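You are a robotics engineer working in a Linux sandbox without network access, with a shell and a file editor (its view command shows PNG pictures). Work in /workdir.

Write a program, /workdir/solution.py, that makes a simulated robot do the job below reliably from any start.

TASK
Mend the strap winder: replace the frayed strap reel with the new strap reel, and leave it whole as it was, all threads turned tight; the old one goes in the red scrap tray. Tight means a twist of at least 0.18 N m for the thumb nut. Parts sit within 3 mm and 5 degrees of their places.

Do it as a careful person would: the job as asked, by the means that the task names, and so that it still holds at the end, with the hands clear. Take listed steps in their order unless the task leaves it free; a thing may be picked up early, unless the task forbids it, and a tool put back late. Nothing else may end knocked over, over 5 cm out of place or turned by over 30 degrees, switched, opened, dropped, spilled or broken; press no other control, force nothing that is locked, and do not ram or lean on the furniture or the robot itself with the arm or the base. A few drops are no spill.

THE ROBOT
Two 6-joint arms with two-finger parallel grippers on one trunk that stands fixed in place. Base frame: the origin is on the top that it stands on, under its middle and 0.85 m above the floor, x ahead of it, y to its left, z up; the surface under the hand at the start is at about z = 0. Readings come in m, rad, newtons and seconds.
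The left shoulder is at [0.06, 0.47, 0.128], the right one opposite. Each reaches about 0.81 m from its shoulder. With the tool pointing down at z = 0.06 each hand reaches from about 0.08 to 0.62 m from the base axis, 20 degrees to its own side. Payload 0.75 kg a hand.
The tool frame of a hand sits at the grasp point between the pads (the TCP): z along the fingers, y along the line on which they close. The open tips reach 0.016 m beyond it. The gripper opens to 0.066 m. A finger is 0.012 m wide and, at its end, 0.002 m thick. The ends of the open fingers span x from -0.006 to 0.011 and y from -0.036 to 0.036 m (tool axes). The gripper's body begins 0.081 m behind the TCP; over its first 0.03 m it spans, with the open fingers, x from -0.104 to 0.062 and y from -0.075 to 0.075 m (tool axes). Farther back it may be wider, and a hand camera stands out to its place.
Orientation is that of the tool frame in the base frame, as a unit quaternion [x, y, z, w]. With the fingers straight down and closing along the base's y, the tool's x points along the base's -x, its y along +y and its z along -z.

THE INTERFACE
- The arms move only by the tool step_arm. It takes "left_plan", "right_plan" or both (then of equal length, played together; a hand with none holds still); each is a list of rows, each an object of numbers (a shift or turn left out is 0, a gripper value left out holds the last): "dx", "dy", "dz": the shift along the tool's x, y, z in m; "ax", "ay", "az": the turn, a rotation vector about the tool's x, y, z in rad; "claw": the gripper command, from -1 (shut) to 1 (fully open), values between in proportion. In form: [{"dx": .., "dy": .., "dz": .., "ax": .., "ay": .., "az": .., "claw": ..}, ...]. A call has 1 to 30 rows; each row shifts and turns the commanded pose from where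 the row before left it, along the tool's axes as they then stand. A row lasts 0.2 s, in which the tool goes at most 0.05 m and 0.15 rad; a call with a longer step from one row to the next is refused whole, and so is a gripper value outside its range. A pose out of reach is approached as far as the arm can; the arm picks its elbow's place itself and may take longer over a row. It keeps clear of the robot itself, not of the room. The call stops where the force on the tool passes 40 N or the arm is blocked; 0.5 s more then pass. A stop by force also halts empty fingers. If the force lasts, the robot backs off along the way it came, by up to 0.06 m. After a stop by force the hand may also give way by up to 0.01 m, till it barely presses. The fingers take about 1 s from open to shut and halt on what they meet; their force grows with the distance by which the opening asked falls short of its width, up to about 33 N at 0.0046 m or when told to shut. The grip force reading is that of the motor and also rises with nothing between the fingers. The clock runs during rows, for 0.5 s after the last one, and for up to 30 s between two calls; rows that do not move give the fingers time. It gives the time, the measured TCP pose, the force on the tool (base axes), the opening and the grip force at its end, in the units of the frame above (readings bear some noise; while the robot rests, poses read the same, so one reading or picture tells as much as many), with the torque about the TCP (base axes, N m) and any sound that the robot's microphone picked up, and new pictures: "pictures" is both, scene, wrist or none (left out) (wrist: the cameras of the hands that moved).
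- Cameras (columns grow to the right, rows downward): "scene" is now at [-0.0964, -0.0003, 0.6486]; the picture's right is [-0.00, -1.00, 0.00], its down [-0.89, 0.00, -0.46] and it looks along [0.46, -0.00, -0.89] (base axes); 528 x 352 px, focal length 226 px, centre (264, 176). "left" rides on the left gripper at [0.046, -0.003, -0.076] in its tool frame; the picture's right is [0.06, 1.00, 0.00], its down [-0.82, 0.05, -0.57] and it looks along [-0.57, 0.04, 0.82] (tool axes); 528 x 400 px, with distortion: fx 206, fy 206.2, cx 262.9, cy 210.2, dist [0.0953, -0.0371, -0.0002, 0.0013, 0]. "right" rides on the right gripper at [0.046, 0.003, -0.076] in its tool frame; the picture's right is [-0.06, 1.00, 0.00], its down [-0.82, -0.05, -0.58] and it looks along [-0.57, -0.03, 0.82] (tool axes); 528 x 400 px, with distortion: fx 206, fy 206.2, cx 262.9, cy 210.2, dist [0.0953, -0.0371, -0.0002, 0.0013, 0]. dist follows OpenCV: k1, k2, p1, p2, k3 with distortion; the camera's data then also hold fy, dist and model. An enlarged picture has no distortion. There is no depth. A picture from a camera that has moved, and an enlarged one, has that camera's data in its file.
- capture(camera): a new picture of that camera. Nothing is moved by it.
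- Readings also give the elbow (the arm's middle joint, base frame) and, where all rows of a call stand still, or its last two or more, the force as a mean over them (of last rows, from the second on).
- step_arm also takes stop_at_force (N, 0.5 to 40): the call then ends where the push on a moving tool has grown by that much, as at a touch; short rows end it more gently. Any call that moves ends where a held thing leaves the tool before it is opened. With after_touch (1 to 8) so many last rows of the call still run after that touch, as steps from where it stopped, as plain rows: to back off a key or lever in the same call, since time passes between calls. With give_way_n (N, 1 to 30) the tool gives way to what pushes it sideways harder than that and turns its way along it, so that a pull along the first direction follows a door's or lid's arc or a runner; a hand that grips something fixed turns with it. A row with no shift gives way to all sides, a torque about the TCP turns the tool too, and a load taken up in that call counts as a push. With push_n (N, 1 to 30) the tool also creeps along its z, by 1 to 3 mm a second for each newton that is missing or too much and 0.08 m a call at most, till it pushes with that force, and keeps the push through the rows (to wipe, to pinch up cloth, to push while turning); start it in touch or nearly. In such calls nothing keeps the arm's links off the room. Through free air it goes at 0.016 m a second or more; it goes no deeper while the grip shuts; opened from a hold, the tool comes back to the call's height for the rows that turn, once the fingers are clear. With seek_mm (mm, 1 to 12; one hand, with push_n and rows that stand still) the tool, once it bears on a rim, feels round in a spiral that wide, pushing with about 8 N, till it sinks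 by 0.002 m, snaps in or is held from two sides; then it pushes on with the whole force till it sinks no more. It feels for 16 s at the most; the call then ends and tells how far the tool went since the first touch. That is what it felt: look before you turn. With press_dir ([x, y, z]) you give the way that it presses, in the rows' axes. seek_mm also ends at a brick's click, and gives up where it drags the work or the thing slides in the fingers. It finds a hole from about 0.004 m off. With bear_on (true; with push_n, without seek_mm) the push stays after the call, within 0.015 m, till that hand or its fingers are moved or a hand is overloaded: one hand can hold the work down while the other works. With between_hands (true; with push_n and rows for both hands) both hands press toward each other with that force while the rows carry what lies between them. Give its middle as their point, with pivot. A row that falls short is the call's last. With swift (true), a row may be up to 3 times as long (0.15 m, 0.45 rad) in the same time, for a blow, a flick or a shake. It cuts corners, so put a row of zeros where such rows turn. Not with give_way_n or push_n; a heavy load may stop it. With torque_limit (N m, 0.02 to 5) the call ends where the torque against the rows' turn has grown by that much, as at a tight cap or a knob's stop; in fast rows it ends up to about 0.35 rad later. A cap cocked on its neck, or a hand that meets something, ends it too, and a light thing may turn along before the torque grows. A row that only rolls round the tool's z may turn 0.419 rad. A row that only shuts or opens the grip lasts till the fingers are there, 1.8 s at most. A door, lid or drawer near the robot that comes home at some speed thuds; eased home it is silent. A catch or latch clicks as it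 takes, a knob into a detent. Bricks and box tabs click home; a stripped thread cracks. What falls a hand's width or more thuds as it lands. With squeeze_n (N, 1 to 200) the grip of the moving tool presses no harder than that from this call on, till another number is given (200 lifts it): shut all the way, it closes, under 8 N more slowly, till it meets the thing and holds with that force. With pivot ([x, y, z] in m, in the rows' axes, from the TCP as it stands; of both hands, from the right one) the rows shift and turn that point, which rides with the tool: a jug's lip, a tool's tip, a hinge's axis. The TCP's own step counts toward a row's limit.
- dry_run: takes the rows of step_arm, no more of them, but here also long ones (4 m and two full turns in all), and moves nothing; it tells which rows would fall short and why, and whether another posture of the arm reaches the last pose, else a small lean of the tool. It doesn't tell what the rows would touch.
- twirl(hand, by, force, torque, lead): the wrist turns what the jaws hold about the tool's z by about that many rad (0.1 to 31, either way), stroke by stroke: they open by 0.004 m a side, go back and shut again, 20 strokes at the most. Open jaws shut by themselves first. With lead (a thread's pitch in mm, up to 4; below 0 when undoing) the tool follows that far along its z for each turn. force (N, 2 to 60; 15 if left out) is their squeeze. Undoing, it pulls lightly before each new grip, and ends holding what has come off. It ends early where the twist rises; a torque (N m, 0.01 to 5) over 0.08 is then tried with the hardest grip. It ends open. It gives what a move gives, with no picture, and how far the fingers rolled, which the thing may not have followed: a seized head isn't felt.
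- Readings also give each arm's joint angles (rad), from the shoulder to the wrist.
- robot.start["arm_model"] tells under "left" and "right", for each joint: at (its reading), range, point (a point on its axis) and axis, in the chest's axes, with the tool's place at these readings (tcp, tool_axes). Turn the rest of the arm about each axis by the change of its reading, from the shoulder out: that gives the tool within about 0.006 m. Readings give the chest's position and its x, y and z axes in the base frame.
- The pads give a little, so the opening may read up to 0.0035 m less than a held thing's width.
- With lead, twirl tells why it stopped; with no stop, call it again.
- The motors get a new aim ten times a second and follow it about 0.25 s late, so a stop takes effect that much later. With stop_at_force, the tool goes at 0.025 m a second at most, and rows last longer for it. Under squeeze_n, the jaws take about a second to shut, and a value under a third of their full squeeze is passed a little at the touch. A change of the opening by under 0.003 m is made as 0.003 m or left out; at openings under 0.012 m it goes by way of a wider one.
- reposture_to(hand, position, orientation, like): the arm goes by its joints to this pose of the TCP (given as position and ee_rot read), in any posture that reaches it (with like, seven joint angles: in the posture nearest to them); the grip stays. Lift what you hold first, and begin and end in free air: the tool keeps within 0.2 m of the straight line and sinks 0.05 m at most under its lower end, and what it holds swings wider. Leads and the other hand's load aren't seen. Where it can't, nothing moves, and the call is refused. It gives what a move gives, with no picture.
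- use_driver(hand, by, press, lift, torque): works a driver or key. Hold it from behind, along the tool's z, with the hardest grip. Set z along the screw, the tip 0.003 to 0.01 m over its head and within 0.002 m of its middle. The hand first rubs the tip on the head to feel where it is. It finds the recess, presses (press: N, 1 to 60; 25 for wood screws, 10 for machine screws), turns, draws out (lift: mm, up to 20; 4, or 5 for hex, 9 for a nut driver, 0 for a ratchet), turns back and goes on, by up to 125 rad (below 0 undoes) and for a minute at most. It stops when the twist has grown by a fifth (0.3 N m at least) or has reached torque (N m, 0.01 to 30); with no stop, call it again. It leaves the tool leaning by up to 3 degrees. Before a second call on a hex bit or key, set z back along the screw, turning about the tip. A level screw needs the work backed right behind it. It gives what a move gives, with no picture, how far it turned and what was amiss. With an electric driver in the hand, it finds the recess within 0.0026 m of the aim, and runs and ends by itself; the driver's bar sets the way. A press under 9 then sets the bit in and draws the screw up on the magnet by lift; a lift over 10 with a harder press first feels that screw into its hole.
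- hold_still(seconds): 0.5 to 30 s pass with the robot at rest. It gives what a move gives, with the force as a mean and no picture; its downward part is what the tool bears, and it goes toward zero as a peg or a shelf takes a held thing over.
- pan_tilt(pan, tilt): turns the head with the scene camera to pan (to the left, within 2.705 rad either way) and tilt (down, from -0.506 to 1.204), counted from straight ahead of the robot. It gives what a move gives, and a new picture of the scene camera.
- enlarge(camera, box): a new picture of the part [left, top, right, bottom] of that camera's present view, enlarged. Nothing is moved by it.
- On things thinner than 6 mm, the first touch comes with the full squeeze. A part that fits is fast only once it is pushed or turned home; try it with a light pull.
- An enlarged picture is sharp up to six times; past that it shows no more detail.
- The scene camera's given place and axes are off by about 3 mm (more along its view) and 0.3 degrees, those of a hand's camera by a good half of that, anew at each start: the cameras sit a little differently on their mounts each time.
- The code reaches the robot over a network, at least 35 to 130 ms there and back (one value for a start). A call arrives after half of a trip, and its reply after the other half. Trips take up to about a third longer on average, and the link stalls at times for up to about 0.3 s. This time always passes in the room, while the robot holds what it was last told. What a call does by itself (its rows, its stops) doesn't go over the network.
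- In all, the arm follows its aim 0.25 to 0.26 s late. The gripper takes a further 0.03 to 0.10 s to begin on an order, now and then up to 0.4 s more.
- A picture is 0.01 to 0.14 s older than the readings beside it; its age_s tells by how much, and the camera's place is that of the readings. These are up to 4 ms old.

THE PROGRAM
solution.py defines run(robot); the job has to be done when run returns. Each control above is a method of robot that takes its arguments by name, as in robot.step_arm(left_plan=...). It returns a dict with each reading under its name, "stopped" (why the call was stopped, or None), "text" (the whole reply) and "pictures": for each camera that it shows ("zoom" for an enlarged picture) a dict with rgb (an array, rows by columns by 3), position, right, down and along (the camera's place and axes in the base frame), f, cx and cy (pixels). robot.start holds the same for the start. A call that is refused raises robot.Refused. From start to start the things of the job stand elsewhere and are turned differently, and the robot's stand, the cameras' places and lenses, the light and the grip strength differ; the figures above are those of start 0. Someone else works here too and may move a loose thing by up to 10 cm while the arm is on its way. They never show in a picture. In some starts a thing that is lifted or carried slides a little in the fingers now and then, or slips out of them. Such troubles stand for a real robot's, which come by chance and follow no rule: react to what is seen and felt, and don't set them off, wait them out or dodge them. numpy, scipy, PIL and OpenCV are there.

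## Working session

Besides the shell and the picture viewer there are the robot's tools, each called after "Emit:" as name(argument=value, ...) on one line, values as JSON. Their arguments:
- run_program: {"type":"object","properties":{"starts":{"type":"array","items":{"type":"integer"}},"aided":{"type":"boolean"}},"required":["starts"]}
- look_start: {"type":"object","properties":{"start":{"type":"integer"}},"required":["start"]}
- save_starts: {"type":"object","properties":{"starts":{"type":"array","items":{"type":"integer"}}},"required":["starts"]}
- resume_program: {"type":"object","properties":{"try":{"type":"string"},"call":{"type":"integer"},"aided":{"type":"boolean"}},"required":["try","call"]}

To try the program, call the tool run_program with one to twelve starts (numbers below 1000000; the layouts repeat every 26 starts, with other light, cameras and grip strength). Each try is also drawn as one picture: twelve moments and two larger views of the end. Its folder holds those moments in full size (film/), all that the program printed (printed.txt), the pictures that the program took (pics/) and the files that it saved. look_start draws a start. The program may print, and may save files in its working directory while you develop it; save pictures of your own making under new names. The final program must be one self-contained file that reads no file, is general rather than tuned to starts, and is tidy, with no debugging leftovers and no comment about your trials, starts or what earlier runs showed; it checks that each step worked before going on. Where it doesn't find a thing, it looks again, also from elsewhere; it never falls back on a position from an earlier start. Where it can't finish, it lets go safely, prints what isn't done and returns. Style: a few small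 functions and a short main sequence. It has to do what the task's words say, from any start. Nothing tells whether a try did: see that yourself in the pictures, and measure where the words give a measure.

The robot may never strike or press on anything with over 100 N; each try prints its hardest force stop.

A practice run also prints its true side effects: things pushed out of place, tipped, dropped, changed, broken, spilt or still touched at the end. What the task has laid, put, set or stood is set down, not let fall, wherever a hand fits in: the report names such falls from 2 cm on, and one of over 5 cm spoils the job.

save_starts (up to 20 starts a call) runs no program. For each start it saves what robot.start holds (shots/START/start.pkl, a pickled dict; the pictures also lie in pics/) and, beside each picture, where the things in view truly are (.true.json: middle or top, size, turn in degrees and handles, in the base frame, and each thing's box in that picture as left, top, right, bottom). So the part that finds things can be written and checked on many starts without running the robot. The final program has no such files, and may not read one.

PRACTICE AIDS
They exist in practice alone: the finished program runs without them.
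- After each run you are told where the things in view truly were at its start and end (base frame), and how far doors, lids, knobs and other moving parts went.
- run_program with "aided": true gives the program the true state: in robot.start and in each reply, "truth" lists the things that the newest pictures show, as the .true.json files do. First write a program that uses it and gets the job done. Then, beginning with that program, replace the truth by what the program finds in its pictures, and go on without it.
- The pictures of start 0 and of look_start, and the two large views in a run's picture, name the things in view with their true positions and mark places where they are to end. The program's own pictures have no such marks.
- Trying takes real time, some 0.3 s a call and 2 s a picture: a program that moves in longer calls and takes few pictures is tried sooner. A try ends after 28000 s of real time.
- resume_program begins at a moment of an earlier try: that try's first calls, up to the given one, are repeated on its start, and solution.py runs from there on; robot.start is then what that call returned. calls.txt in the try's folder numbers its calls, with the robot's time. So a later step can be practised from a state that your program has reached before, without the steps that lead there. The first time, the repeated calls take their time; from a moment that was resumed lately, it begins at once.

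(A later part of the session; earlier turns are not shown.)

```bash
cd /workdir && cat src/3job.py
```

```text
# ---------------------------------------------------------------- the bench

TRAVEL = 0.137                  # height of the TCP on its way, where a load clears the stud
WORK_AREA = np.array([0.32, -0.1, BOARD_TOP]), (0.2, 0.42, 0.0)
NEARBY = (0.13, 0.13, 0.0)      # how far a thing may have been moved
JIGGLES = (0.0, 0.002, 0.003, 0.004, 0.002)    # circles that a part feels round where it catches
ROLL = 2.85                     # rad that the wrist rolls either way in a stroke
TIGHT, SURELY_TIGHT = 0.30, 0.24    # N m that the nut is to get, and the least that counts; 0.18 is asked


class Bench:
    """The robot and what it knows of the things."""

    def __init__(self, robot):
        self.robot, self.left, self.right = robot, Hand(robot, 'left'), Hand(robot, 'right')
        askew, reel = np.radians([0, -4, 4]), dict(room=(0.047, 0.047), width=0.031, grip=0.040, seat=0.004)
        self.winder = Thing('winder', CLOSED_CASE, (0.07, 0.089), -0.019, askew, keyed=True)
        self.tray = Thing('scrap tray', TRAY, (0.063, 0.07), 0.0, askew, keyed=True)
        self.cover = Thing('cover', COVER, (0.056, 0.075), -0.019, askew, True, 0.043, 0.0285, 0.036)
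        self.nut = Thing('thumb nut', NUT, (0.025, 0.05), 0.0, np.radians([0, -10, 10]), False, 0.0325, 0.021, 0.058)
        self.old_reel, self.new_reel = Thing('frayed reel', OLD_REEL, **reel), Thing('new reel', NEW_REEL, **reel)
        self.overview = None

    def seat(self, part):
        return self.winder.position + UP * part.seat

    def on_winder(self, part):
        return flat_distance(part.position, self.winder.position) < 0.01

    def heading(self, hand, position):
        """The yaw that keeps the gripper's long side away from what stands around the board."""
        if hand is self.left:
            return self.winder.axes @ yawed(np.pi)
        near_end = ((position - self.winder.position) @ self.winder.axes)[1] < BOARD[0, 1] + 0.045
        return self.winder.axes @ yawed(np.pi / 2 if near_end else 0.0)


def rise(hand):
    position, axes = at_height(hand.position, TRAVEL), hand.axes
    for _ in range(3):
        if hand.position[2] < TRAVEL - 0.006:
            hand.move(position, axes, 0.012)


def travel(hand, position, axes, height=TRAVEL):
    rise(hand)
    hand.move(at_height(position, height), axes)


def rest(bench, hand):
    position = np.array([0.2, 0.35 if hand is bench.left else -0.35, 0.25])
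    if flat_distance(hand.position, position) > 0.03:
        travel(hand, position, yawed(np.pi if hand is bench.left else 0.0) @ DOWN, position[2])


# ---------------------------------------------------------------- finding

def scene_view(bench, centre, spans):
    corners = bench.overview.project(centre + (np.array(spans) + 0.07) * np.array(list(product((-1, 1), (-1, 1), (0, 1)))))
    size = bench.overview.rgb.shape[1::-1]
    box = np.clip([corners.min(0), corners.max(0)], 0, size).astype(int).ravel().tolist()
    return View(bench.robot.enlarge(camera='scene', box=box)['pictures']['zoom'])


def lookouts(bench, hand, centre, spans):
    """Views of a region: from the head, again with the hands out of the way, then from a hand."""
    yield scene_view(bench, centre, spans)
    rest(bench, bench.left)
    rest(bench, bench.right)
    yield scene_view(bench, centre, spans)
    for aside in (0.0, -0.08, 0.08):
        travel(hand, np.array([0.3, (0.2 if hand is bench.left else -0.2) + aside]), DOWN, 0.3)
        yield hand.view(hand.picture())


def find(bench, hand, thing, centre, spans):
    yaws = np.radians(np.arange(-30, 31, 10)) if thing.keyed else [0.0]
    for view in lookouts(bench, hand, centre, spans):
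        match = search(view, thing.outline, centre, np.eye(3), spans, 0.008 if thing.keyed else 0.004, yaws, count=8)
        if match:
            thing.position, thing.axes = match.position, match.axes
            return
    raise Trouble(f'the {thing.name} was not found')


def align(hand, landmark, picture, span=0.005):
    """Corrects the hand by where its camera sees the landmark."""
    match = search(hand.view(picture), landmark.outline, landmark.position, landmark.axes, (span, span, span / 2),
                   span / 4, landmark.yaws, tilt=2 * span)
    if match:
        hand.correct(match, landmark)
    return bool(match)


def sight(bench, hand, thing, span):
    """Looks for a thing within span of where it is thought to be."""
    picture = hand.picture()
    if hand is bench.right and thing is not bench.cover and flat_distance(hand.position, bench.winder.position) < 0.02:
        align(hand, bench.winder, picture)
    match = search(hand.view(picture), thing.outline, thing.position, level(thing.axes), (span, span, min(span, 0.011)),
                   0.0025, thing.yaws, tilt=0.02)
    if match:
        thing.position, thing.axes = match.position, match.axes
    return bool(match)


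def inspect(hand, picture):
    """Sees how the load sits in the fingers; of a round thing's turn only the tilt counts."""
    position, axes = hand.load_pose
    match = search(hand.view(picture, hide_load=False), hand.load.outline, position, axes, [0.008] * 3, 0.002,
                   hand.load.yaws, tilt=0.03)
    if match:
        hand.load_shift = hand.axes.T @ (match.position - hand.position)
        hand.load_turn = hand.axes.T @ (match.axes if hand.load.keyed else turn(np.cross(axes[:, 2], match.axes[:, 2])) @ axes)
    return bool(match)


def calibrate(bench, hand):
    """Brings a hand over its landmark and learns its error there."""
    landmark = bench.winder if hand is bench.right else bench.tray
    for height in (0.16, 0.18, 0.17):
        axes = bench.heading(hand, landmark.position) @ DOWN
        travel(hand, landmark.position - [0.01, 0, 0], axes, height)
        if align(hand, landmark, hand.picture(), 0.03):
            travel(hand, landmark.position, axes)
            if align(hand, landmark, hand.picture(), 0.008):
                return
        find(bench, hand, landmark, at_height(landmark.position, BOARD_TOP), NEARBY)
    raise Trouble(f'the {hand.side} hand did not see the {landmark.name}')


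def survey(bench):
    for hand in (bench.left, bench.right):
        mounted = hand.find_mount()
        rest(bench, hand)
        if not mounted:
            hand.find_mount()
    bench.overview = View(bench.robot.pan_tilt(pan=0.0, tilt=1.05)['pictures']['scene'])
    for hand, thing in ((bench.right, bench.winder), (bench.right, bench.new_reel), (bench.left, bench.tray)):
        find(bench, hand, thing, *WORK_AREA)
    for part in (bench.nut, bench.cover, bench.old_reel):
        part.position, part.axes = bench.seat(part), bench.winder.axes
    calibrate(bench, bench.right)


# ---------------------------------------------------------------- where to put parts aside

def free_spot(bench, part, taken, hands):
    """The free place nearest the winder that the hands reach, fairly on the board or well off it."""
    winder = bench.winder
    local = grid(np.zeros(3), (0.26, 0.26, 0.0), 0.005)
    spots = winder.position + local @ winder.axes.T
    cost = np.linalg.norm(local, axis=1)
    for thing, position in taken:
        apart = np.abs((spots - position) @ winder.axes + [0, part.middle - thing.middle, 0])[:, :2]
        cost += 50 * np.maximum(0.012 - (apart - part.room - thing.room).max(1), 0)
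    for hand in hands:
        reach = hand.reach(spots)
        cost += 20 * np.maximum(np.maximum(0.24 - reach, reach - 0.55), 0) + 2 * np.maximum(reach - 0.49, 0)
    middle = local[:, :2] + [0, part.middle]
    on_board = np.minimum(middle - BOARD[0], BOARD[1] - middle).min(1) > 0.022
    off_board = middle[:, 0] + part.room[0] + 0.01 < BOARD[0, 0]
    best = np.argmin(np.where(on_board | off_board, cost, np.inf))
    return at_height(spots[best], BOARD_TOP if on_board[best] else 0.0)


def parking_spot(bench, hand, shared):
    """A place for the load that leaves room for the parts that have yet to come off."""
    parts, both = [bench.new_reel, bench.old_reel, bench.cover, bench.nut], [bench.right, bench.left]
    to_come = [part for part in parts[1:parts.index(hand.load)] if bench.on_winder(part)]
    taken = [(thing, thing.position) for thing in [bench.winder, bench.tray] + parts if thing not in to_come + [hand.load]]
    for part in to_come:
        taken.append((part, free_spot(bench, part, taken, both if part is bench.old_reel else [hand])))
    return free_spot(bench, hand.load, taken, both if shared else [hand])


# ---------------------------------------------------------------- handling

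def grip_position(part, axes):
    """Where the TCP goes: the pads' middle lies a little along the tool's x."""
    return part.position + UP * part.grip - 0.0025 * axes[:, 0]


def look_closely(bench, hand, part, axes):
    hand.move(grip_position(part, axes) + UP * 0.024, axes, 0.015)
    return sight(bench, hand, part, 0.008)


def pick(bench, hand, part):
    for _ in range(5):
        if hand.reach(part.position) > 0.6:
            raise OutOfReach
        heading = part.axes if part.keyed else bench.heading(hand, part.position)
        axes = level(heading) @ DOWN
        travel(hand, part.position, axes)
        if not sight(bench, hand, part, 0.035):
            find(bench, hand, part, at_height(part.position, BOARD_TOP), NEARBY)
            continue
        hand.open(part.width + 0.022)
        if not (look_closely(bench, hand, part, axes) and hand.settle(grip_position(part, axes), axes)):
            continue
        hand.shut()
        if abs(hand.gap - part.width) < 0.003:
            hand.load, hand.load_shift = part, hand.axes.T @ (part.position - hand.position)
            hand.load_turn = hand.axes.T @ (part.axes if part.keyed else heading)
            return
        hand.open(part.width + 0.022)
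    raise Trouble(f'the {part.name} could not be gripped')


def carry(hand, position, axes):
    """Brings the load over a position, and sees how it then sits in the fingers."""
    rise(hand)
    travel(hand, *hand.carrying(position, axes))
    if not inspect(hand, hand.picture()):
        raise Trouble(f'the {hand.load.name} does not sit right in the fingers')


def descend(hand, position, axes):
    """Takes the load down to this pose in steady steps, unless something holds it up."""
    for _ in range(12):
        height = max(hand.load_pose[0][2] - 0.012, position[2])
        hand.move(*hand.carrying(at_height(position, height), axes), 0.003)
        if height == position[2] or hand.load_pose[0][2] > height + 0.006:
            return


def lower(hand, position, axes, jiggle=0.0):
    """Lowers the load toward this pose until something bears it; tells how far above the pose that is."""
    descend(hand, position + UP * 0.002, axes)
    hand.touch(jiggle)
    return hand.load_pose[0][2] - position[2]


def let_go(hand):
    part = hand.load
    part.position, part.axes = hand.load_pose
    hand.open(part.width + 0.02)


def set_down(bench, hand, spot):
    axes = bench.heading(hand, spot)
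    hand.move(*hand.carrying(spot + UP * 0.04, axes), 0.012)
    if not any(lower(hand, spot, axes) < 0.006 for _ in range(2)):
        raise Trouble(f'something is in the way of the {hand.load.name}')
    let_go(hand)
    rise(hand)


def put_aside(bench, hand, shared=False):
    spot = parking_spot(bench, hand, shared)
    carry(hand, spot, bench.heading(hand, spot))
    set_down(bench, hand, spot)


def pass_on(bench, hand):
    """Lays the load where the other hand reaches it too."""
    put_aside(bench, hand, shared=True)
    rest(bench, hand)


def see_tray(bench, hand):
    if not sight(bench, hand, bench.tray, 0.02):
        find(bench, hand, bench.tray, at_height(bench.tray.position, BOARD_TOP), NEARBY)
        raise Trouble('the scrap tray was not where it had been')


def put_in_tray(bench, hand):
    tray, reel = bench.tray, hand.load
    carry(hand, tray.position, bench.heading(hand, tray.position))
    see_tray(bench, hand)
    set_down(bench, hand, tray.position + UP * TRAY_FLOOR)
    see_tray(bench, hand)
    if not sight(bench, hand, reel, 0.012) or flat_distance(reel.position, tray.position) > 0.025:
        raise Trouble(f'the {reel.name} does not lie in the scrap tray')


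def slip_over_stud(bench, hand):
    """Brings the load's bore over the stud's tip, by sight and by touch."""
    tip, axes = bench.winder.position + UP * STUD_TIP, bench.winder.axes
    carry(hand, tip, axes)
    for _ in range(4):
        hand.move(*hand.carrying(tip + UP * 0.03, axes), 0.008)
        descend(hand, tip + UP * 0.006, axes)
        picture = hand.picture()
        inspect(hand, picture)
        if hand.load is bench.nut:         # the larger parts hide too much of the winder
            align(hand, bench.winder, picture)
        for _ in range(3):
            if flat_distance(hand.load_pose[0], tip) > 0.0007:
                hand.nudge(tip - hand.load_pose[0])
        for jiggle in JIGGLES:
            hand.touch(jiggle)
            if hand.load_pose[0][2] < tip[2] - 0.0035:
                break
        if hand.load_pose[0][2] < tip[2] - 0.0035 and flat_distance(hand.load_pose[0], tip) < 0.005:
            return
    raise Trouble(f'the {hand.load.name} did not go over the stud')


def is_seated(bench, hand, part):
    miss = part.position - bench.seat(part) if look_closely(bench, hand, part, bench.winder.axes @ DOWN) else np.ones(3)
    return bench.on_winder(part) and miss[2] < 0.0025


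def fit(bench, hand):
    """Slides the load down the stud to its seat, jiggling it where it catches."""
    part = hand.load
    slip_over_stud(bench, hand)
    any(lower(hand, bench.seat(part), bench.winder.axes, jiggle) < 0.002 for jiggle in JIGGLES * 2)
    let_go(hand)
    if not is_seated(bench, hand, part):
        raise Trouble(f'the {part.name} is not on its seat')


def transfer(bench, hand, part, put):
    """Picks a part up and puts it somewhere; after a mishap it starts afresh."""
    for _ in range(6):
        try:
            if hand.load is not part:
                pick(bench, hand, part)
            return put(bench, hand)
        except OutOfReach:
            other = bench.left if hand is bench.right else bench.right
            if other.reach(part.position) > 0.6:
                break
            rest(bench, hand)
            calibrate(bench, other)
            transfer(bench, other, part, pass_on)
        except Trouble as trouble:
            print(f'Trying again: {trouble}.')
    raise Trouble(f'the {part.name} could not be put in its place')


# ---------------------------------------------------------------- the nut

def open_round_nut(bench, roll):
    """Brings the open fingers round the nut on its stud, with the wrist rolled to this angle."""
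    hand = bench.right
    hand.roll(roll - hand.angles[5])
    axes = level(hand.axes @ DOWN) @ DOWN
    hand.settle(grip_position(bench.nut, axes), axes)


def grip_nut(bench, squeeze):
    bench.right.shut(squeeze)
    if abs(bench.right.gap - bench.nut.width) > 0.003:
        raise Trouble('the thumb nut is not between the fingers')


def stroke(bench, way, squeeze, **options):
    """One stroke of the wrist, +1 tightening and -1 undoing; the nut is followed along its thread."""
    hand, nut = bench.right, bench.nut
    open_round_nut(bench, -way * ROLL)
    grip_nut(bench, squeeze)
    start = hand.angles[5]
    hand.roll(2 * way * ROLL, **options)
    stopped = hand.stopped
    hand.open(nut.width + 0.018)
    seat = bench.seat(nut)[2]
    nut.position[2] = np.clip(nut.position[2] - PITCH * (hand.angles[5] - start) / (2 * np.pi), seat, seat + THREAD)
    return stopped


def unscrew(bench):
    """Turns the nut back until a light pull takes it off the stud without the winder."""
    hand, nut = bench.right, bench.nut
    hand.open(nut.width + 0.018)
    for strokes in (7, 2, 2, 2):
        for _ in range(strokes):
            stroke(bench, -1, 200)
        pick(bench, hand, nut)
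        position, axes = hand.position, hand.axes
        for lift in (0.006, 0.012):
            hand.move(position + UP * lift, axes, 0.003)
        if align(hand, bench.winder, hand.picture()) and hand.load_pose[0][2] > bench.seat(nut)[2] + THREAD + 0.003:
            return
        hand.move(hand.position - UP * 0.006, axes, 0.003)
        hand.open(nut.width + 0.018)
    raise Trouble('the thumb nut did not come off its thread')


def feel_twist(hand):
    hand.roll(0.03)
    return hand.twist


def tighten(bench):
    """Turns the nut on in small steps until it is tight; gives the most twist that it took."""
    hand = bench.right
    open_round_nut(bench, 0.0)
    friction = np.mean([feel_twist(hand) for _ in range(5)][1:])
    grip_nut(bench, 200)
    twists, most = [], 0.0
    while len(twists) < 25 and most < TIGHT:
        twists.append(feel_twist(hand) - friction)
        most = max(most, sum(twists[-2:]) / 2)
    hand.open(bench.nut.width + 0.018)
    return most


def put_on_stud(bench, hand):
    slip_over_stud(bench, hand)
    let_go(hand)
    bench.nut.position = bench.seat(bench.nut) + UP * THREAD


def run_down(bench):
    """Turns the nut down with a light grip until it bears, then tight; tells whether it is both tight and seated."""
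    for count in range(12):
        if (stroke(bench, 1, 10, torque_limit=0.12) or count > 6) and tighten(bench) > SURELY_TIGHT:
            return is_seated(bench, bench.right, bench.nut)
    return False


# ---------------------------------------------------------------- the job

def take_off_nut(bench):
    unscrew(bench)
    transfer(bench, bench.right, bench.nut, put_aside)


def take_off_cover(bench):
    transfer(bench, bench.right, bench.cover, put_aside)
    bench.winder.outline = OPEN_CASE


def scrap_old_reel(bench):
    transfer(bench, bench.right, bench.old_reel, pass_on)
    calibrate(bench, bench.left)
    transfer(bench, bench.left, bench.old_reel, put_in_tray)
    rest(bench, bench.left)


def fit_new_reel(bench):
    calibrate(bench, bench.right)
    transfer(bench, bench.right, bench.new_reel, fit)


def fit_cover(bench):
    transfer(bench, bench.right, bench.cover, fit)
    bench.winder.outline = CLOSED_CASE


def fit_and_tighten_nut(bench):
    for _ in range(3):
        transfer(bench, bench.right, bench.nut, put_on_stud)
        if run_down(bench):
            return
        unscrew(bench)
    raise Trouble('the thumb nut did not get tight on its seat')


def withdraw(bench, hand):
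    """Sets down whatever the hand still holds, and takes it clear."""
    if hand.load:
        put_aside(bench, hand)
    hand.open(max(hand.gap, 0.05))
    rest(bench, hand)


def attempt(bench, step, *more):
    try:
        step(bench, *more)
    except (Trouble, bench.robot.Refused) as trouble:
        print(f'Stopped: {trouble}.')
        return False
    return True


def run(robot):
    bench = Bench(robot)
    steps = [survey, take_off_nut, take_off_cover, scrap_old_reel, fit_new_reel, fit_cover, fit_and_tighten_nut]
    while steps and attempt(bench, steps[0]):
        steps.pop(0)
    for hand in (bench.right, bench.left):
        attempt(bench, withdraw, hand)
    print('Not done: ' + ', '.join(step.__name__.replace('_', ' ') for step in steps) if steps else 'The winder is mended.')
```

```bash
cd /workdir && cat src/1vision.py src/1wshapes.py; cat mk.sh sm.sh devlog.py
```

```text
# ---------------------------------------------------------------- seeing

GREY = np.array([1.0, 1.0, 1.0]) / 3
RED = np.array([0.6, -0.6, 0.0])


class Outline:
    """Edge points with their tangents.

    sign: +1 brighter outside, -1 darker outside, 0 either; wall: the height of a side of the
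    same colour below the edge, whose foot is what shows when that side faces the camera.
    """

    def __init__(self, points, tangents, sign, wall=0.0, tint=GREY):
        self.points, self.tangents, self.tint = points, tangents, tint
        self.signs, self.walls = sign + np.zeros(len(points)), wall + np.zeros(len(points))

    def __add__(self, other):
        return Outline(np.vstack([self.points, other.points]), np.vstack([self.tangents, other.tangents]),
                       np.r_[self.signs, other.signs], np.r_[self.walls, other.walls], self.tint)

    def seen_from(self, eye, most=1000):
        facing = ((eye - self.points) * np.cross(self.tangents, UP)).sum(1) > 0
        some = slice(None, None, 1 + len(self.points) // most)
        points = self.points - np.outer(self.walls * facing, UP)
        return Outline(points[some], self.tangents[some], self.signs[some], tint=self.tint)


def ring(radius, z, count, sign, wall=0.0, lobes=0, ripple=0.0):
    angles = (np.arange(count)[:, None] + 0.5) * 2 * np.pi / count
    out = np.c_[np.cos(angles), np.sin(angles), np.zeros(count)]
    tangents = np.cross(UP, out) - out * np.sin(lobes * angles) * lobes * ripple / radius
    return Outline(out * (radius + ripple * np.cos(lobes * angles)) + UP * z, tangents, sign, wall)


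def lines(ends, count, *style):
    """Straight edges between pairs of ends; the outside lies to the right of each, as the camera sees it."""
    starts, stops = ends[::2], ends[1::2]
    points = np.linspace(starts, stops, count, axis=1).reshape(-1, 3)
    return Outline(points, np.repeat((stops - starts) / np.linalg.norm(stops - starts, axis=1)[:, None], count, 0), *style)


def frame(x, y, corner, middle, count, *style):
    """The straight sides of a rectangle with half sizes x and y and rounded corners."""
    half = np.array([(x, corner - y, 0), (x, y - corner, 0), (x - corner, y, 0), (corner - x, y, 0)])
    return lines(np.vstack([half, -half]) + middle, count, *style)


class View:
    """A picture and the camera that took it."""

    def __init__(self, picture):
        self.rgb = picture['rgb'].astype(np.float32)
        self.position = np.array(picture['position'], float)
        self.axes = Rotation.from_matrix(np.c_[picture['right'], picture['down'], picture['along']]).as_matrix()
        self.focal = np.array([picture['f'], picture.get('fy', picture['f'])])
        self.centre = np.array([picture['cx'], picture['cy']]) - 0.5
        self.dist = np.array(picture.get('dist', np.zeros(5)), float)
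        self.clear = np.zeros(self.rgb.shape[:2], np.uint8)
        self.clear[3:-3, 3:-3] = 1
        self.smooth = gaussian_filter(self.rgb, (0.7, 0.7, 0))

    def project(self, points):
        local = (points - self.position) @ self.axes
        depth = np.maximum(local[..., 2], 1e-3)
        x, y = local[..., 0] / depth, local[..., 1] / depth
        r2 = np.minimum(x * x + y * y, 2.6)
        k1, k2, p1, p2 = self.dist[:4]
        gain = 1 + k1 * r2 + k2 * r2 * r2
        return np.stack([x * gain + 2 * p1 * x * y + p2 * (r2 + 2 * x * x),
                         y * gain + p1 * (r2 + 2 * y * y) + 2 * p2 * x * y], -1) * self.focal + self.centre

    def pixels_per_metre(self, point):
        return self.focal[0] / max((point - self.position) @ self.axes[:, 2], 0.05)

    def hide(self, points):
        """Leaves out what lies behind the body with these corners."""
        hull = [cv2.convexHull(np.clip(self.project(points), -5000, 5000).astype(np.int32))]
        cv2.fillPoly(self.clear, hull, 0)
        cv2.polylines(self.clear, hull, True, 0, int(self.focal[0] / 30))

    def sample(self, image, pixels):
        column = np.clip(pixels[..., 0] + 0.5, 0, image.shape[1] - 1).astype(int)
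        row = np.clip(pixels[..., 1] + 0.5, 0, image.shape[0] - 1).astype(int)
        return image[row, column]

    def trace(self, outline, position, axes):
        """Pixels of an outline and their outward normals; position may hold many candidates."""
        points = position[..., None, :] + outline.points @ axes.T
        pixels = self.project(points)
        along = self.project(points + 1e-3 * outline.tangents @ axes.T) - pixels
        along /= np.linalg.norm(along, axis=-1, keepdims=True) + 1e-9
        return pixels, along[..., ::-1] * [-1, 1]

    def edge_field(self, blur, tint):
        """For each pixel the direction of its edge, signed and unsigned, near length 1 where it is distinct."""
        down, right = np.gradient(gaussian_filter(np.log(self.rgb + 20), (blur, blur, 0)) * blur, axis=(0, 1))
        signed = np.stack([right @ tint, down @ tint], -1)
        unsigned = np.stack([(right ** 2 - down ** 2).mean(2), (2 * right * down).mean(2)], -1)
        size = np.linalg.norm(signed, axis=-1, keepdims=True) + 1e-9
        power = (right ** 2 + down ** 2).mean(2, keepdims=True) + 1e-12
        field = np.dstack([signed / size * np.tanh(size / 0.08), unsigned / power * np.tanh(np.sqrt(power) / 0.05)])
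        return field * self.clear[..., None]

    def edges(self, outline, pixels, normals, reach):
        """Offset along each normal to the likeliest edge, and that edge's contrast."""
        steps = np.arange(-reach - 1, reach + 1.01, 0.5)
        spots = pixels[:, None] + steps[:, None] * normals[:, None]
        profile = np.stack([map_coordinates(self.smooth[..., c], [spots[..., 1], spots[..., 0]], order=1, mode='nearest')
                            for c in range(3)], -1)
        slope = profile[:, 2:] - profile[:, :-2]
        signs = outline.signs[:, None]
        slope = np.where(signs == 0, np.sqrt((slope ** 2).mean(2)), signs * (slope @ outline.tint))
        low, mid, high, steps = slope[:, :-2], slope[:, 1:-1], slope[:, 2:], steps[2:-2]
        contrast = np.where((mid >= low) & (mid > high), mid, 0) / (profile[:, 2:-2].mean(2) + 20)
        best = np.argmax(np.sqrt(np.maximum(contrast, 0)) * np.exp(-(steps / reach) ** 2 / 2), axis=1)
        low, mid, high, contrast = (a[np.arange(len(best)), best] for a in (low, mid, high, contrast))
        return steps[best] + 0.25 * (low - high) / np.minimum(low - 2 * mid + high, -1e-6), contrast


class Match:
    """A fitted pose; quality is the share of the visible outline that lies on edges."""

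    def __init__(self, position, axes, quality, seen):
        self.position, self.axes, self.quality, self.seen = position, axes, quality, seen

    @property
    def merit(self):
        return self.quality * min(1.0, self.seen / 0.6)

    def __bool__(self):
        return bool(self.quality > 0.65 and self.seen > 0.25)


def refine(view, outline, position, axes, shift, tilt, yaw, reach):
    """Fits a pose to the edges within reach (m); shift, tilt and yaw are how far it may well be off."""
    outline = outline.seen_from((view.position - position) @ axes)
    spread = np.r_[shift, tilt, tilt, yaw] + 1e-7
    pose = lambda x: (position + x[:3] * spread[:3], axes @ turn(x[3:] * spread[3:]))
    scale = view.pixels_per_metre(position)
    slop = max(1.0, 0.0007 * scale)
    x = np.zeros(6)
    for pixel_reach in np.geomspace(max(reach * scale, 3 * slop), 2 * slop, 5):
        pixels, normals = view.trace(outline, *pose(x))
        offset, contrast = view.edges(outline, pixels, normals, pixel_reach)
        seen = view.sample(view.clear, pixels) > 0
        weight = seen * np.clip(contrast / 0.04, 0, 1)
        found = pixels + offset[:, None] * normals

        def errors(x):
            place, rot = pose(x)
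            return ((view.project(place + outline.points @ rot.T) - found) * normals).sum(1)

        bound = pixel_reach / 4
        x = least_squares(lambda x: np.r_[errors(x) * weight, 0.5 * x], x, loss='cauchy', f_scale=bound, max_nfev=15).x
    fits = seen & (contrast > 0.02) & (np.abs(errors(x)) < slop)
    return Match(*pose(x), fits.sum() / max(seen.sum(), 1), seen.mean())


def candidates(view, outline, positions, turns, step, count):
    """The best few distinct poses out of a grid of positions, step apart, and a list of turns."""
    field = view.edge_field(max(1.0, 0.5 * step * view.pixels_per_metre(positions.mean(0))), outline.tint)
    outline = outline.seen_from((view.position - positions.mean(0)) @ turns[0], most=70)
    scores = np.zeros((len(turns), len(positions)))
    for k, axes in enumerate(turns):
        for first in range(0, len(positions), 4000):
            pixels, normals = view.trace(outline, positions[first:first + 4000], axes)
            edge, nx, ny = view.sample(field, pixels), normals[..., 0], normals[..., 1]
            scores[k, first:first + 4000] = np.where(
                outline.signs == 0, edge[..., 2] * (nx * nx - ny * ny) + edge[..., 3] * 2 * nx * ny,
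                outline.signs * (edge[..., 0] * nx + edge[..., 1] * ny)).mean(1)
    best = []
    for _ in range(count):
        k, i = np.unravel_index(scores.argmax(), scores.shape)
        best.append((positions[i], turns[k]))
        scores[:, np.linalg.norm(positions - positions[i], axis=1) < 2.5 * step] = -1
    return best


def grid(centre, spans, step):
    ticks = [np.arange(-int(span / step), int(span / step) + 1) * step for span in spans]
    return centre + np.stack(np.meshgrid(*ticks), -1).reshape(-1, 3)




def search(view, outline, position, axes, spans, step, yaws=(0.0,), tilt=0.0, count=4):
    """The best match within spans (m) of a position, near one of the yaws; a span of 0 is held fixed."""
    poses = candidates(view, outline, grid(position, spans, step), [axes @ yawed(a) for a in yaws], step, count)
    shift, yaw = np.minimum(spans, 0.005), 0.1 if len(yaws) > 1 else 0.0
    return max((refine(view, outline, *pose, shift, tilt, yaw, 1.2 * step) for pose in poses), key=lambda m: m.merit)


# ---------------------------------------------------------------- the things and their shapes (m)

BOARD_TOP = 0.009
BOARD = np.array([[-0.163, -0.309], [0.103, 0.271]])    # its corners, from the winder's stud
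STUD_TIP, TRAY_FLOOR = 0.0715, 0.004                    # above the board
PITCH, THREAD = 0.00125, 0.007                          # the nut's rise in one turn, and in all


BORE = ring(0.0056, 0.036, 14, 1)
NEW_REEL = ring(0.045, 0.022, 72, -1, 0.022) + ring(0.016, 0.036, 28, 1, 0.014) + BORE
OLD_REEL = ring(0.045, 0.022, 72, 0, 0.022) + ring(0.016, 0.036, 28, 0, 0.014) + BORE
NUT = ring(0.01615, 0.018, 72, 0, 0.016, lobes=12, ripple=0.00055) + ring(0.0045, 0.018, 20, 1)
COVER = frame(0.056, 0.075, 0.008, (0, -0.019, 0.010), 24, -1) + ring(0.0057, 0.022, 12, 1)
CLOSED_CASE = frame(0.056, 0.075, 0.008, (0, -0.019, 0.046), 24, -1)
OPEN_CASE = (frame(0.056, 0.075, 0.008, (0, -0.019, 0.042), 20, -1)
             + frame(0.052, 0.071, 0.005, (0, -0.019, 0.042), 20, 1))
TRAY = frame(0.0625, 0.07, 0.012, (0, 0, 0.022), 20, -1, 0.022, RED)

# In the tool's frame: the edges of an open fingertip, and the bulk of a finger that is shut.
TIP = np.array([(0.0113, 0.0436, 0.0), (0.0089, 0.035, 0.0144), (0.0077, 0.033, 0.016),
                (0.0006, 0.033, 0.016), (-0.0018, 0.033, 0.0136), (-0.0053, 0.033, -0.008)])
FINGERTIPS = lines(np.vstack([TIP, TIP[::-1] * [1, -1, 1]]), 10, 1)
FINGER = np.array([(0.0087, 0, 0.016), (0.0119, 0.013, -0.004), (0.021, 0.03, -0.03), (0.021, 0.12, -0.03),
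                   (-0.012, 0.12, -0.068), (-0.012, 0, -0.068), (-0.0079, 0, -0.024), (-0.0014, 0, 0.016)])


class Thing:
    """A thing of the job; its origin is at its foot, on its bore.

    room: half its footprint, with what the fingers need; middle: y of that footprint's middle;
    yaws: the turns to try in a match; width and grip: its width between the fingers, and the
    TCP's height over its foot; seat: the height of its foot over the board when it is fitted.
    """

    def __init__(self, name, outline, room, middle=0.0, yaws=(0.0,), keyed=False, width=0.0, grip=0.0, seat=0.0):
        self.name, self.outline, self.room, self.middle = name, outline, np.array(room), middle
        self.yaws, self.keyed, self.width, self.grip, self.seat = np.array(yaws), keyed, width, grip, seat
        self.position, self.axes = None, np.eye(3)
#!/bin/bash
cd /workdir && cat src/[0-9]*.py > final.py && cat final.py "$@" devlog.py > solution.py && python3 -c "exec(open('solution.py').read())" && wc -l final.py
#!/bin/bash
# short summary of traces
for d in "$@"; do echo "== $d"; grep -h "PRINT\|STOP\|TEXT\|FAIL\|touch\|->\|Error" $d/trace.txt | grep -v "torque grew" | sed 's/  */ /g; s/touch r \(.*\) at .* load/T\1/' | cut -c1-${W:-130}; done


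# ---- development logging
import pickle as _pk, traceback as _tb, inspect as _ins
from PIL import Image as _Im, ImageDraw as _Dr
np.set_printoptions(precision=1, suppress=True, linewidth=200)
_T = []; _PICS = []; _S = {'t': 0, 'n': 0, 'truth': {}, 'depth': 0}
def _say(*a): _T.append(f"{_S['n']:4d} {_S['t']:6.1f} " + '  ' * _S['depth'] + ' '.join(str(x) for x in a))
class _Log:
    def __init__(self, robot):
        self._r = robot; self.start = robot.start; self.Refused = robot.Refused; self.log = []
        self._add('start', {}, robot.start)
    def _add(self, name, kw, r):
        d = {k: v for k, v in r.items() if k != 'pictures'}
        d['pictures'] = {c: {a: b for a, b in p.items() if a != 'rgb'} for c, p in r.get('pictures', {}).items()}
        self.log.append((name, kw, d)); _S['t'] = r.get('t', _S['t']); _S['n'] = len(self.log) - 1 + _S.get('base', 0); _S['last'] = r if 't' in r else _S.get('last')
        if r.get('truth'): _S['truth'] = {t['name']: t for t in r['truth']}
        if r.get('stopped'): _say('STOP', r['stopped'][:150])
        extra = [l for l in r['text'].split('\n') if l and not l.startswith(('left', 'right', 'chest', 'head', 't:', 'stopped', 'stops so far'))]
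        if extra and name == 'step_arm': _say('TEXT', extra)
    def __getattr__(self, name):
        f = getattr(self._r, name)
        def g(**kw):
            r = f(**kw); self._add(name, kw, r); return r
        return g
_NAMES = {id(v): k for k, v in list(globals().items()) if isinstance(v, Outline)}
_TRUE = {'NUT': ('thumb nut', .009), 'NEW_REEL': ('new strap reel', .018), 'OLD_REEL': ('frayed strap reel', .018), 'COVER': ('winder cover', .011),
         'OPEN_CASE': ('winder case', .036), 'CLOSED_CASE': ('winder case', .036), 'TRAY': ('scrap tray', .011)}
_search = search
def search(view, outline, position, axes, *a, **k):
    m = _search(view, outline, position, axes, *a, **k); name = _NAMES.get(id(outline), '?'); who = _ins.stack()[1].function
    t = _S['truth'].get(_TRUE.get(name, ('',))[0]); tt = ''
    if t: tt = f"true {(np.array(t['centre']) - [0, -.019 * ('CASE' in name or name == 'COVER'), _TRUE[name][1]]) * 1000} y{t['yaw']} t{t['tilt']}"
    _say('see', who, name, f'q{m.quality:.2f} s{m.seen:.2f}', 'at', m.position * 1000, 'd', (m.position - position) * 1000, 'rot', np.degrees(rotvec(m.axes @ axes.T)), tt, '' if m else 'FAIL')
    im = 255 * (view.rgb / 255) ** .8; im[view.clear == 0] = im[view.clear == 0] * .8 + [0, 0, 30]; im = im.astype(np.uint8).copy()
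    o = outline.seen_from((view.position - m.position) @ m.axes)
    for u in view.project(m.position + o.points @ m.axes.T):
        if np.all(np.abs(u) < 1e4): cv2.circle(im, (int(round(u[0] * 16)), int(round(u[1] * 16))), 14, (255, 0, 255) if m else (255, 255, 0), -1, cv2.LINE_AA, 4)
    cv2.putText(im, f"{_S['n']} {who} {name} {m.quality:.2f}", (4, 14), 0, .5, (0, 255, 255), 1, cv2.LINE_AA)
    _PICS.append((_S['n'], name, who, cv2.imencode('.jpg', im[..., ::-1])[1].tobytes()))
    _S.setdefault('searches', []).append((_S['n'], name, who, view.position, view.axes, position, axes, a, k, m.position, m.axes, m.quality, m.seen))
    return m
def _snap(b):
    out = {}
    for k, v in vars(b).items():
        if isinstance(v, (Hand, Thing)):
            out[k] = {a: x.copy() if isinstance(x, np.ndarray) else x for a, x in vars(v).items() if isinstance(x, (np.ndarray, bool, float, int))}
            if isinstance(v, Hand): out[k]['load'] = [n for n, t in vars(b).items() if t is v.load and t is not None]
            else: out[k]['outline'] = _NAMES.get(id(v.outline))
    return out
def _restore(robot, blob, call):
    import base64
    start, snap, ov = _pk.loads(base64.b64decode(blob))
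    robot.start.setdefault('arm_model', start['arm_model']); robot.start['chest position'] = start['chest position']
    for k, v in start.items(): robot.start.setdefault(k, v)
    _S['base'] = call; b = Bench(robot)
    for k, d in snap.items():
        for a, x in d.items():
            if a == 'load': x = getattr(b, x[0]) if x else None
            if a == 'outline':
                if x is None: continue
                x = globals()[x]
            setattr(getattr(b, k), a, x)
    ov['rgb'] = np.zeros((352, 528, 3)); b.overview = View(ov)
    return b
def _wrap(name):
    f = globals()[name]
    def g(*a, **k):
        _say(name, *[x.name if isinstance(x, Thing) else x.side if isinstance(x, Hand) else x * 1000 if isinstance(x, np.ndarray) and x.shape == (3,) else x if isinstance(x, (int, float)) else '' for x in a])
        if _S['depth'] == 0 and 'bench' in _S: _S.setdefault('snaps', {})[_S['n']] = _snap(_S['bench'])
        _S['depth'] += 1
        try:
            r = f(*a, **k)
            if isinstance(r, (float, np.floating)): _say('->', round(r * 1000, 1))
            return r
        finally: _S['depth'] -= 1
    g.__name__ = name; globals()[name] = g
for _n in 'survey find calibrate pick carry lower let_go set_down slip_over_stud fit unscrew take_off_nut take_off_cover scrap_old_reel fit_new_reel fit_cover fit_and_tighten_nut withdraw tighten run_down put_aside put_in_tray is_seated'.split():
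    if _n in globals(): _wrap(_n)
_move = Hand.move
def _m(self, position, axes, *a, **k):
    try: _move(self, position, axes, *a, **k)
    finally: _say('mv', self.side[0], position * 1000, 'err', (self.position - position) * 1000, np.degrees(rotvec(self.axes @ axes.T)), 'F', np.array(_S['last'][self.side + '_ft_force']), 'gap', self.gap)
Hand.move = _m
_roll = Hand.roll
def _r(self, angle, *a, **k):
    q = self.angles[5]; _roll(self, angle, *a, **k); _say('roll', round(angle, 3), 'went', round(self.angles[5] - q, 3), 'Mz', self.twist, 'at', self.position * 1000, 'F', np.array(_S['last'][self.side + '_ft_force']), 'gap', self.gap)
Hand.roll = _r
_touch = Hand.touch
def _t(self, *a, **k):
    _touch(self, *a, **k); _say('touch', 'r', a, 'at', self.position * 1000, 'load', self.load_pose[0] * 1000, 'F', np.array(_S['last'][self.side + '_ft_force']))
Hand.touch = _t
_shut = Hand.shut
def _s(self, *a, **k):
    _shut(self, *a, **k); _say('shut', self.gap, _S['last'][self.side + '_grip_force'], 'Mz', self.twist, 'at', self.position * 1000)
Hand.shut = _s
_init = Bench.__init__
def _i(self, robot): _init(self, robot); _S['bench'] = self
Bench.__init__ = _i
_print = print
def print(*a, **k):
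    _say('PRINT', *a); _print(*a, **k)
_run = run
def run(robot):
    L = _Log(robot)
    try: _run(L)
    except Exception:
        _T.append(_tb.format_exc()); print(_tb.format_exc()[-400:])
    finally:
        _pk.dump((L.log, _PICS, _S.get('searches')), open('log.pkl', 'wb')); open('trace.txt', 'w').write('\n'.join(_T) + '\n')
        if 'bench' in _S: _S.setdefault('snaps', {})[_S['n']] = _snap(_S['bench'])
        _pk.dump(_S.get('snaps'), open('snaps.pkl', 'wb'))
```

```bash
cd /workdir && ./mk.sh
```

```text
961 final.py
```

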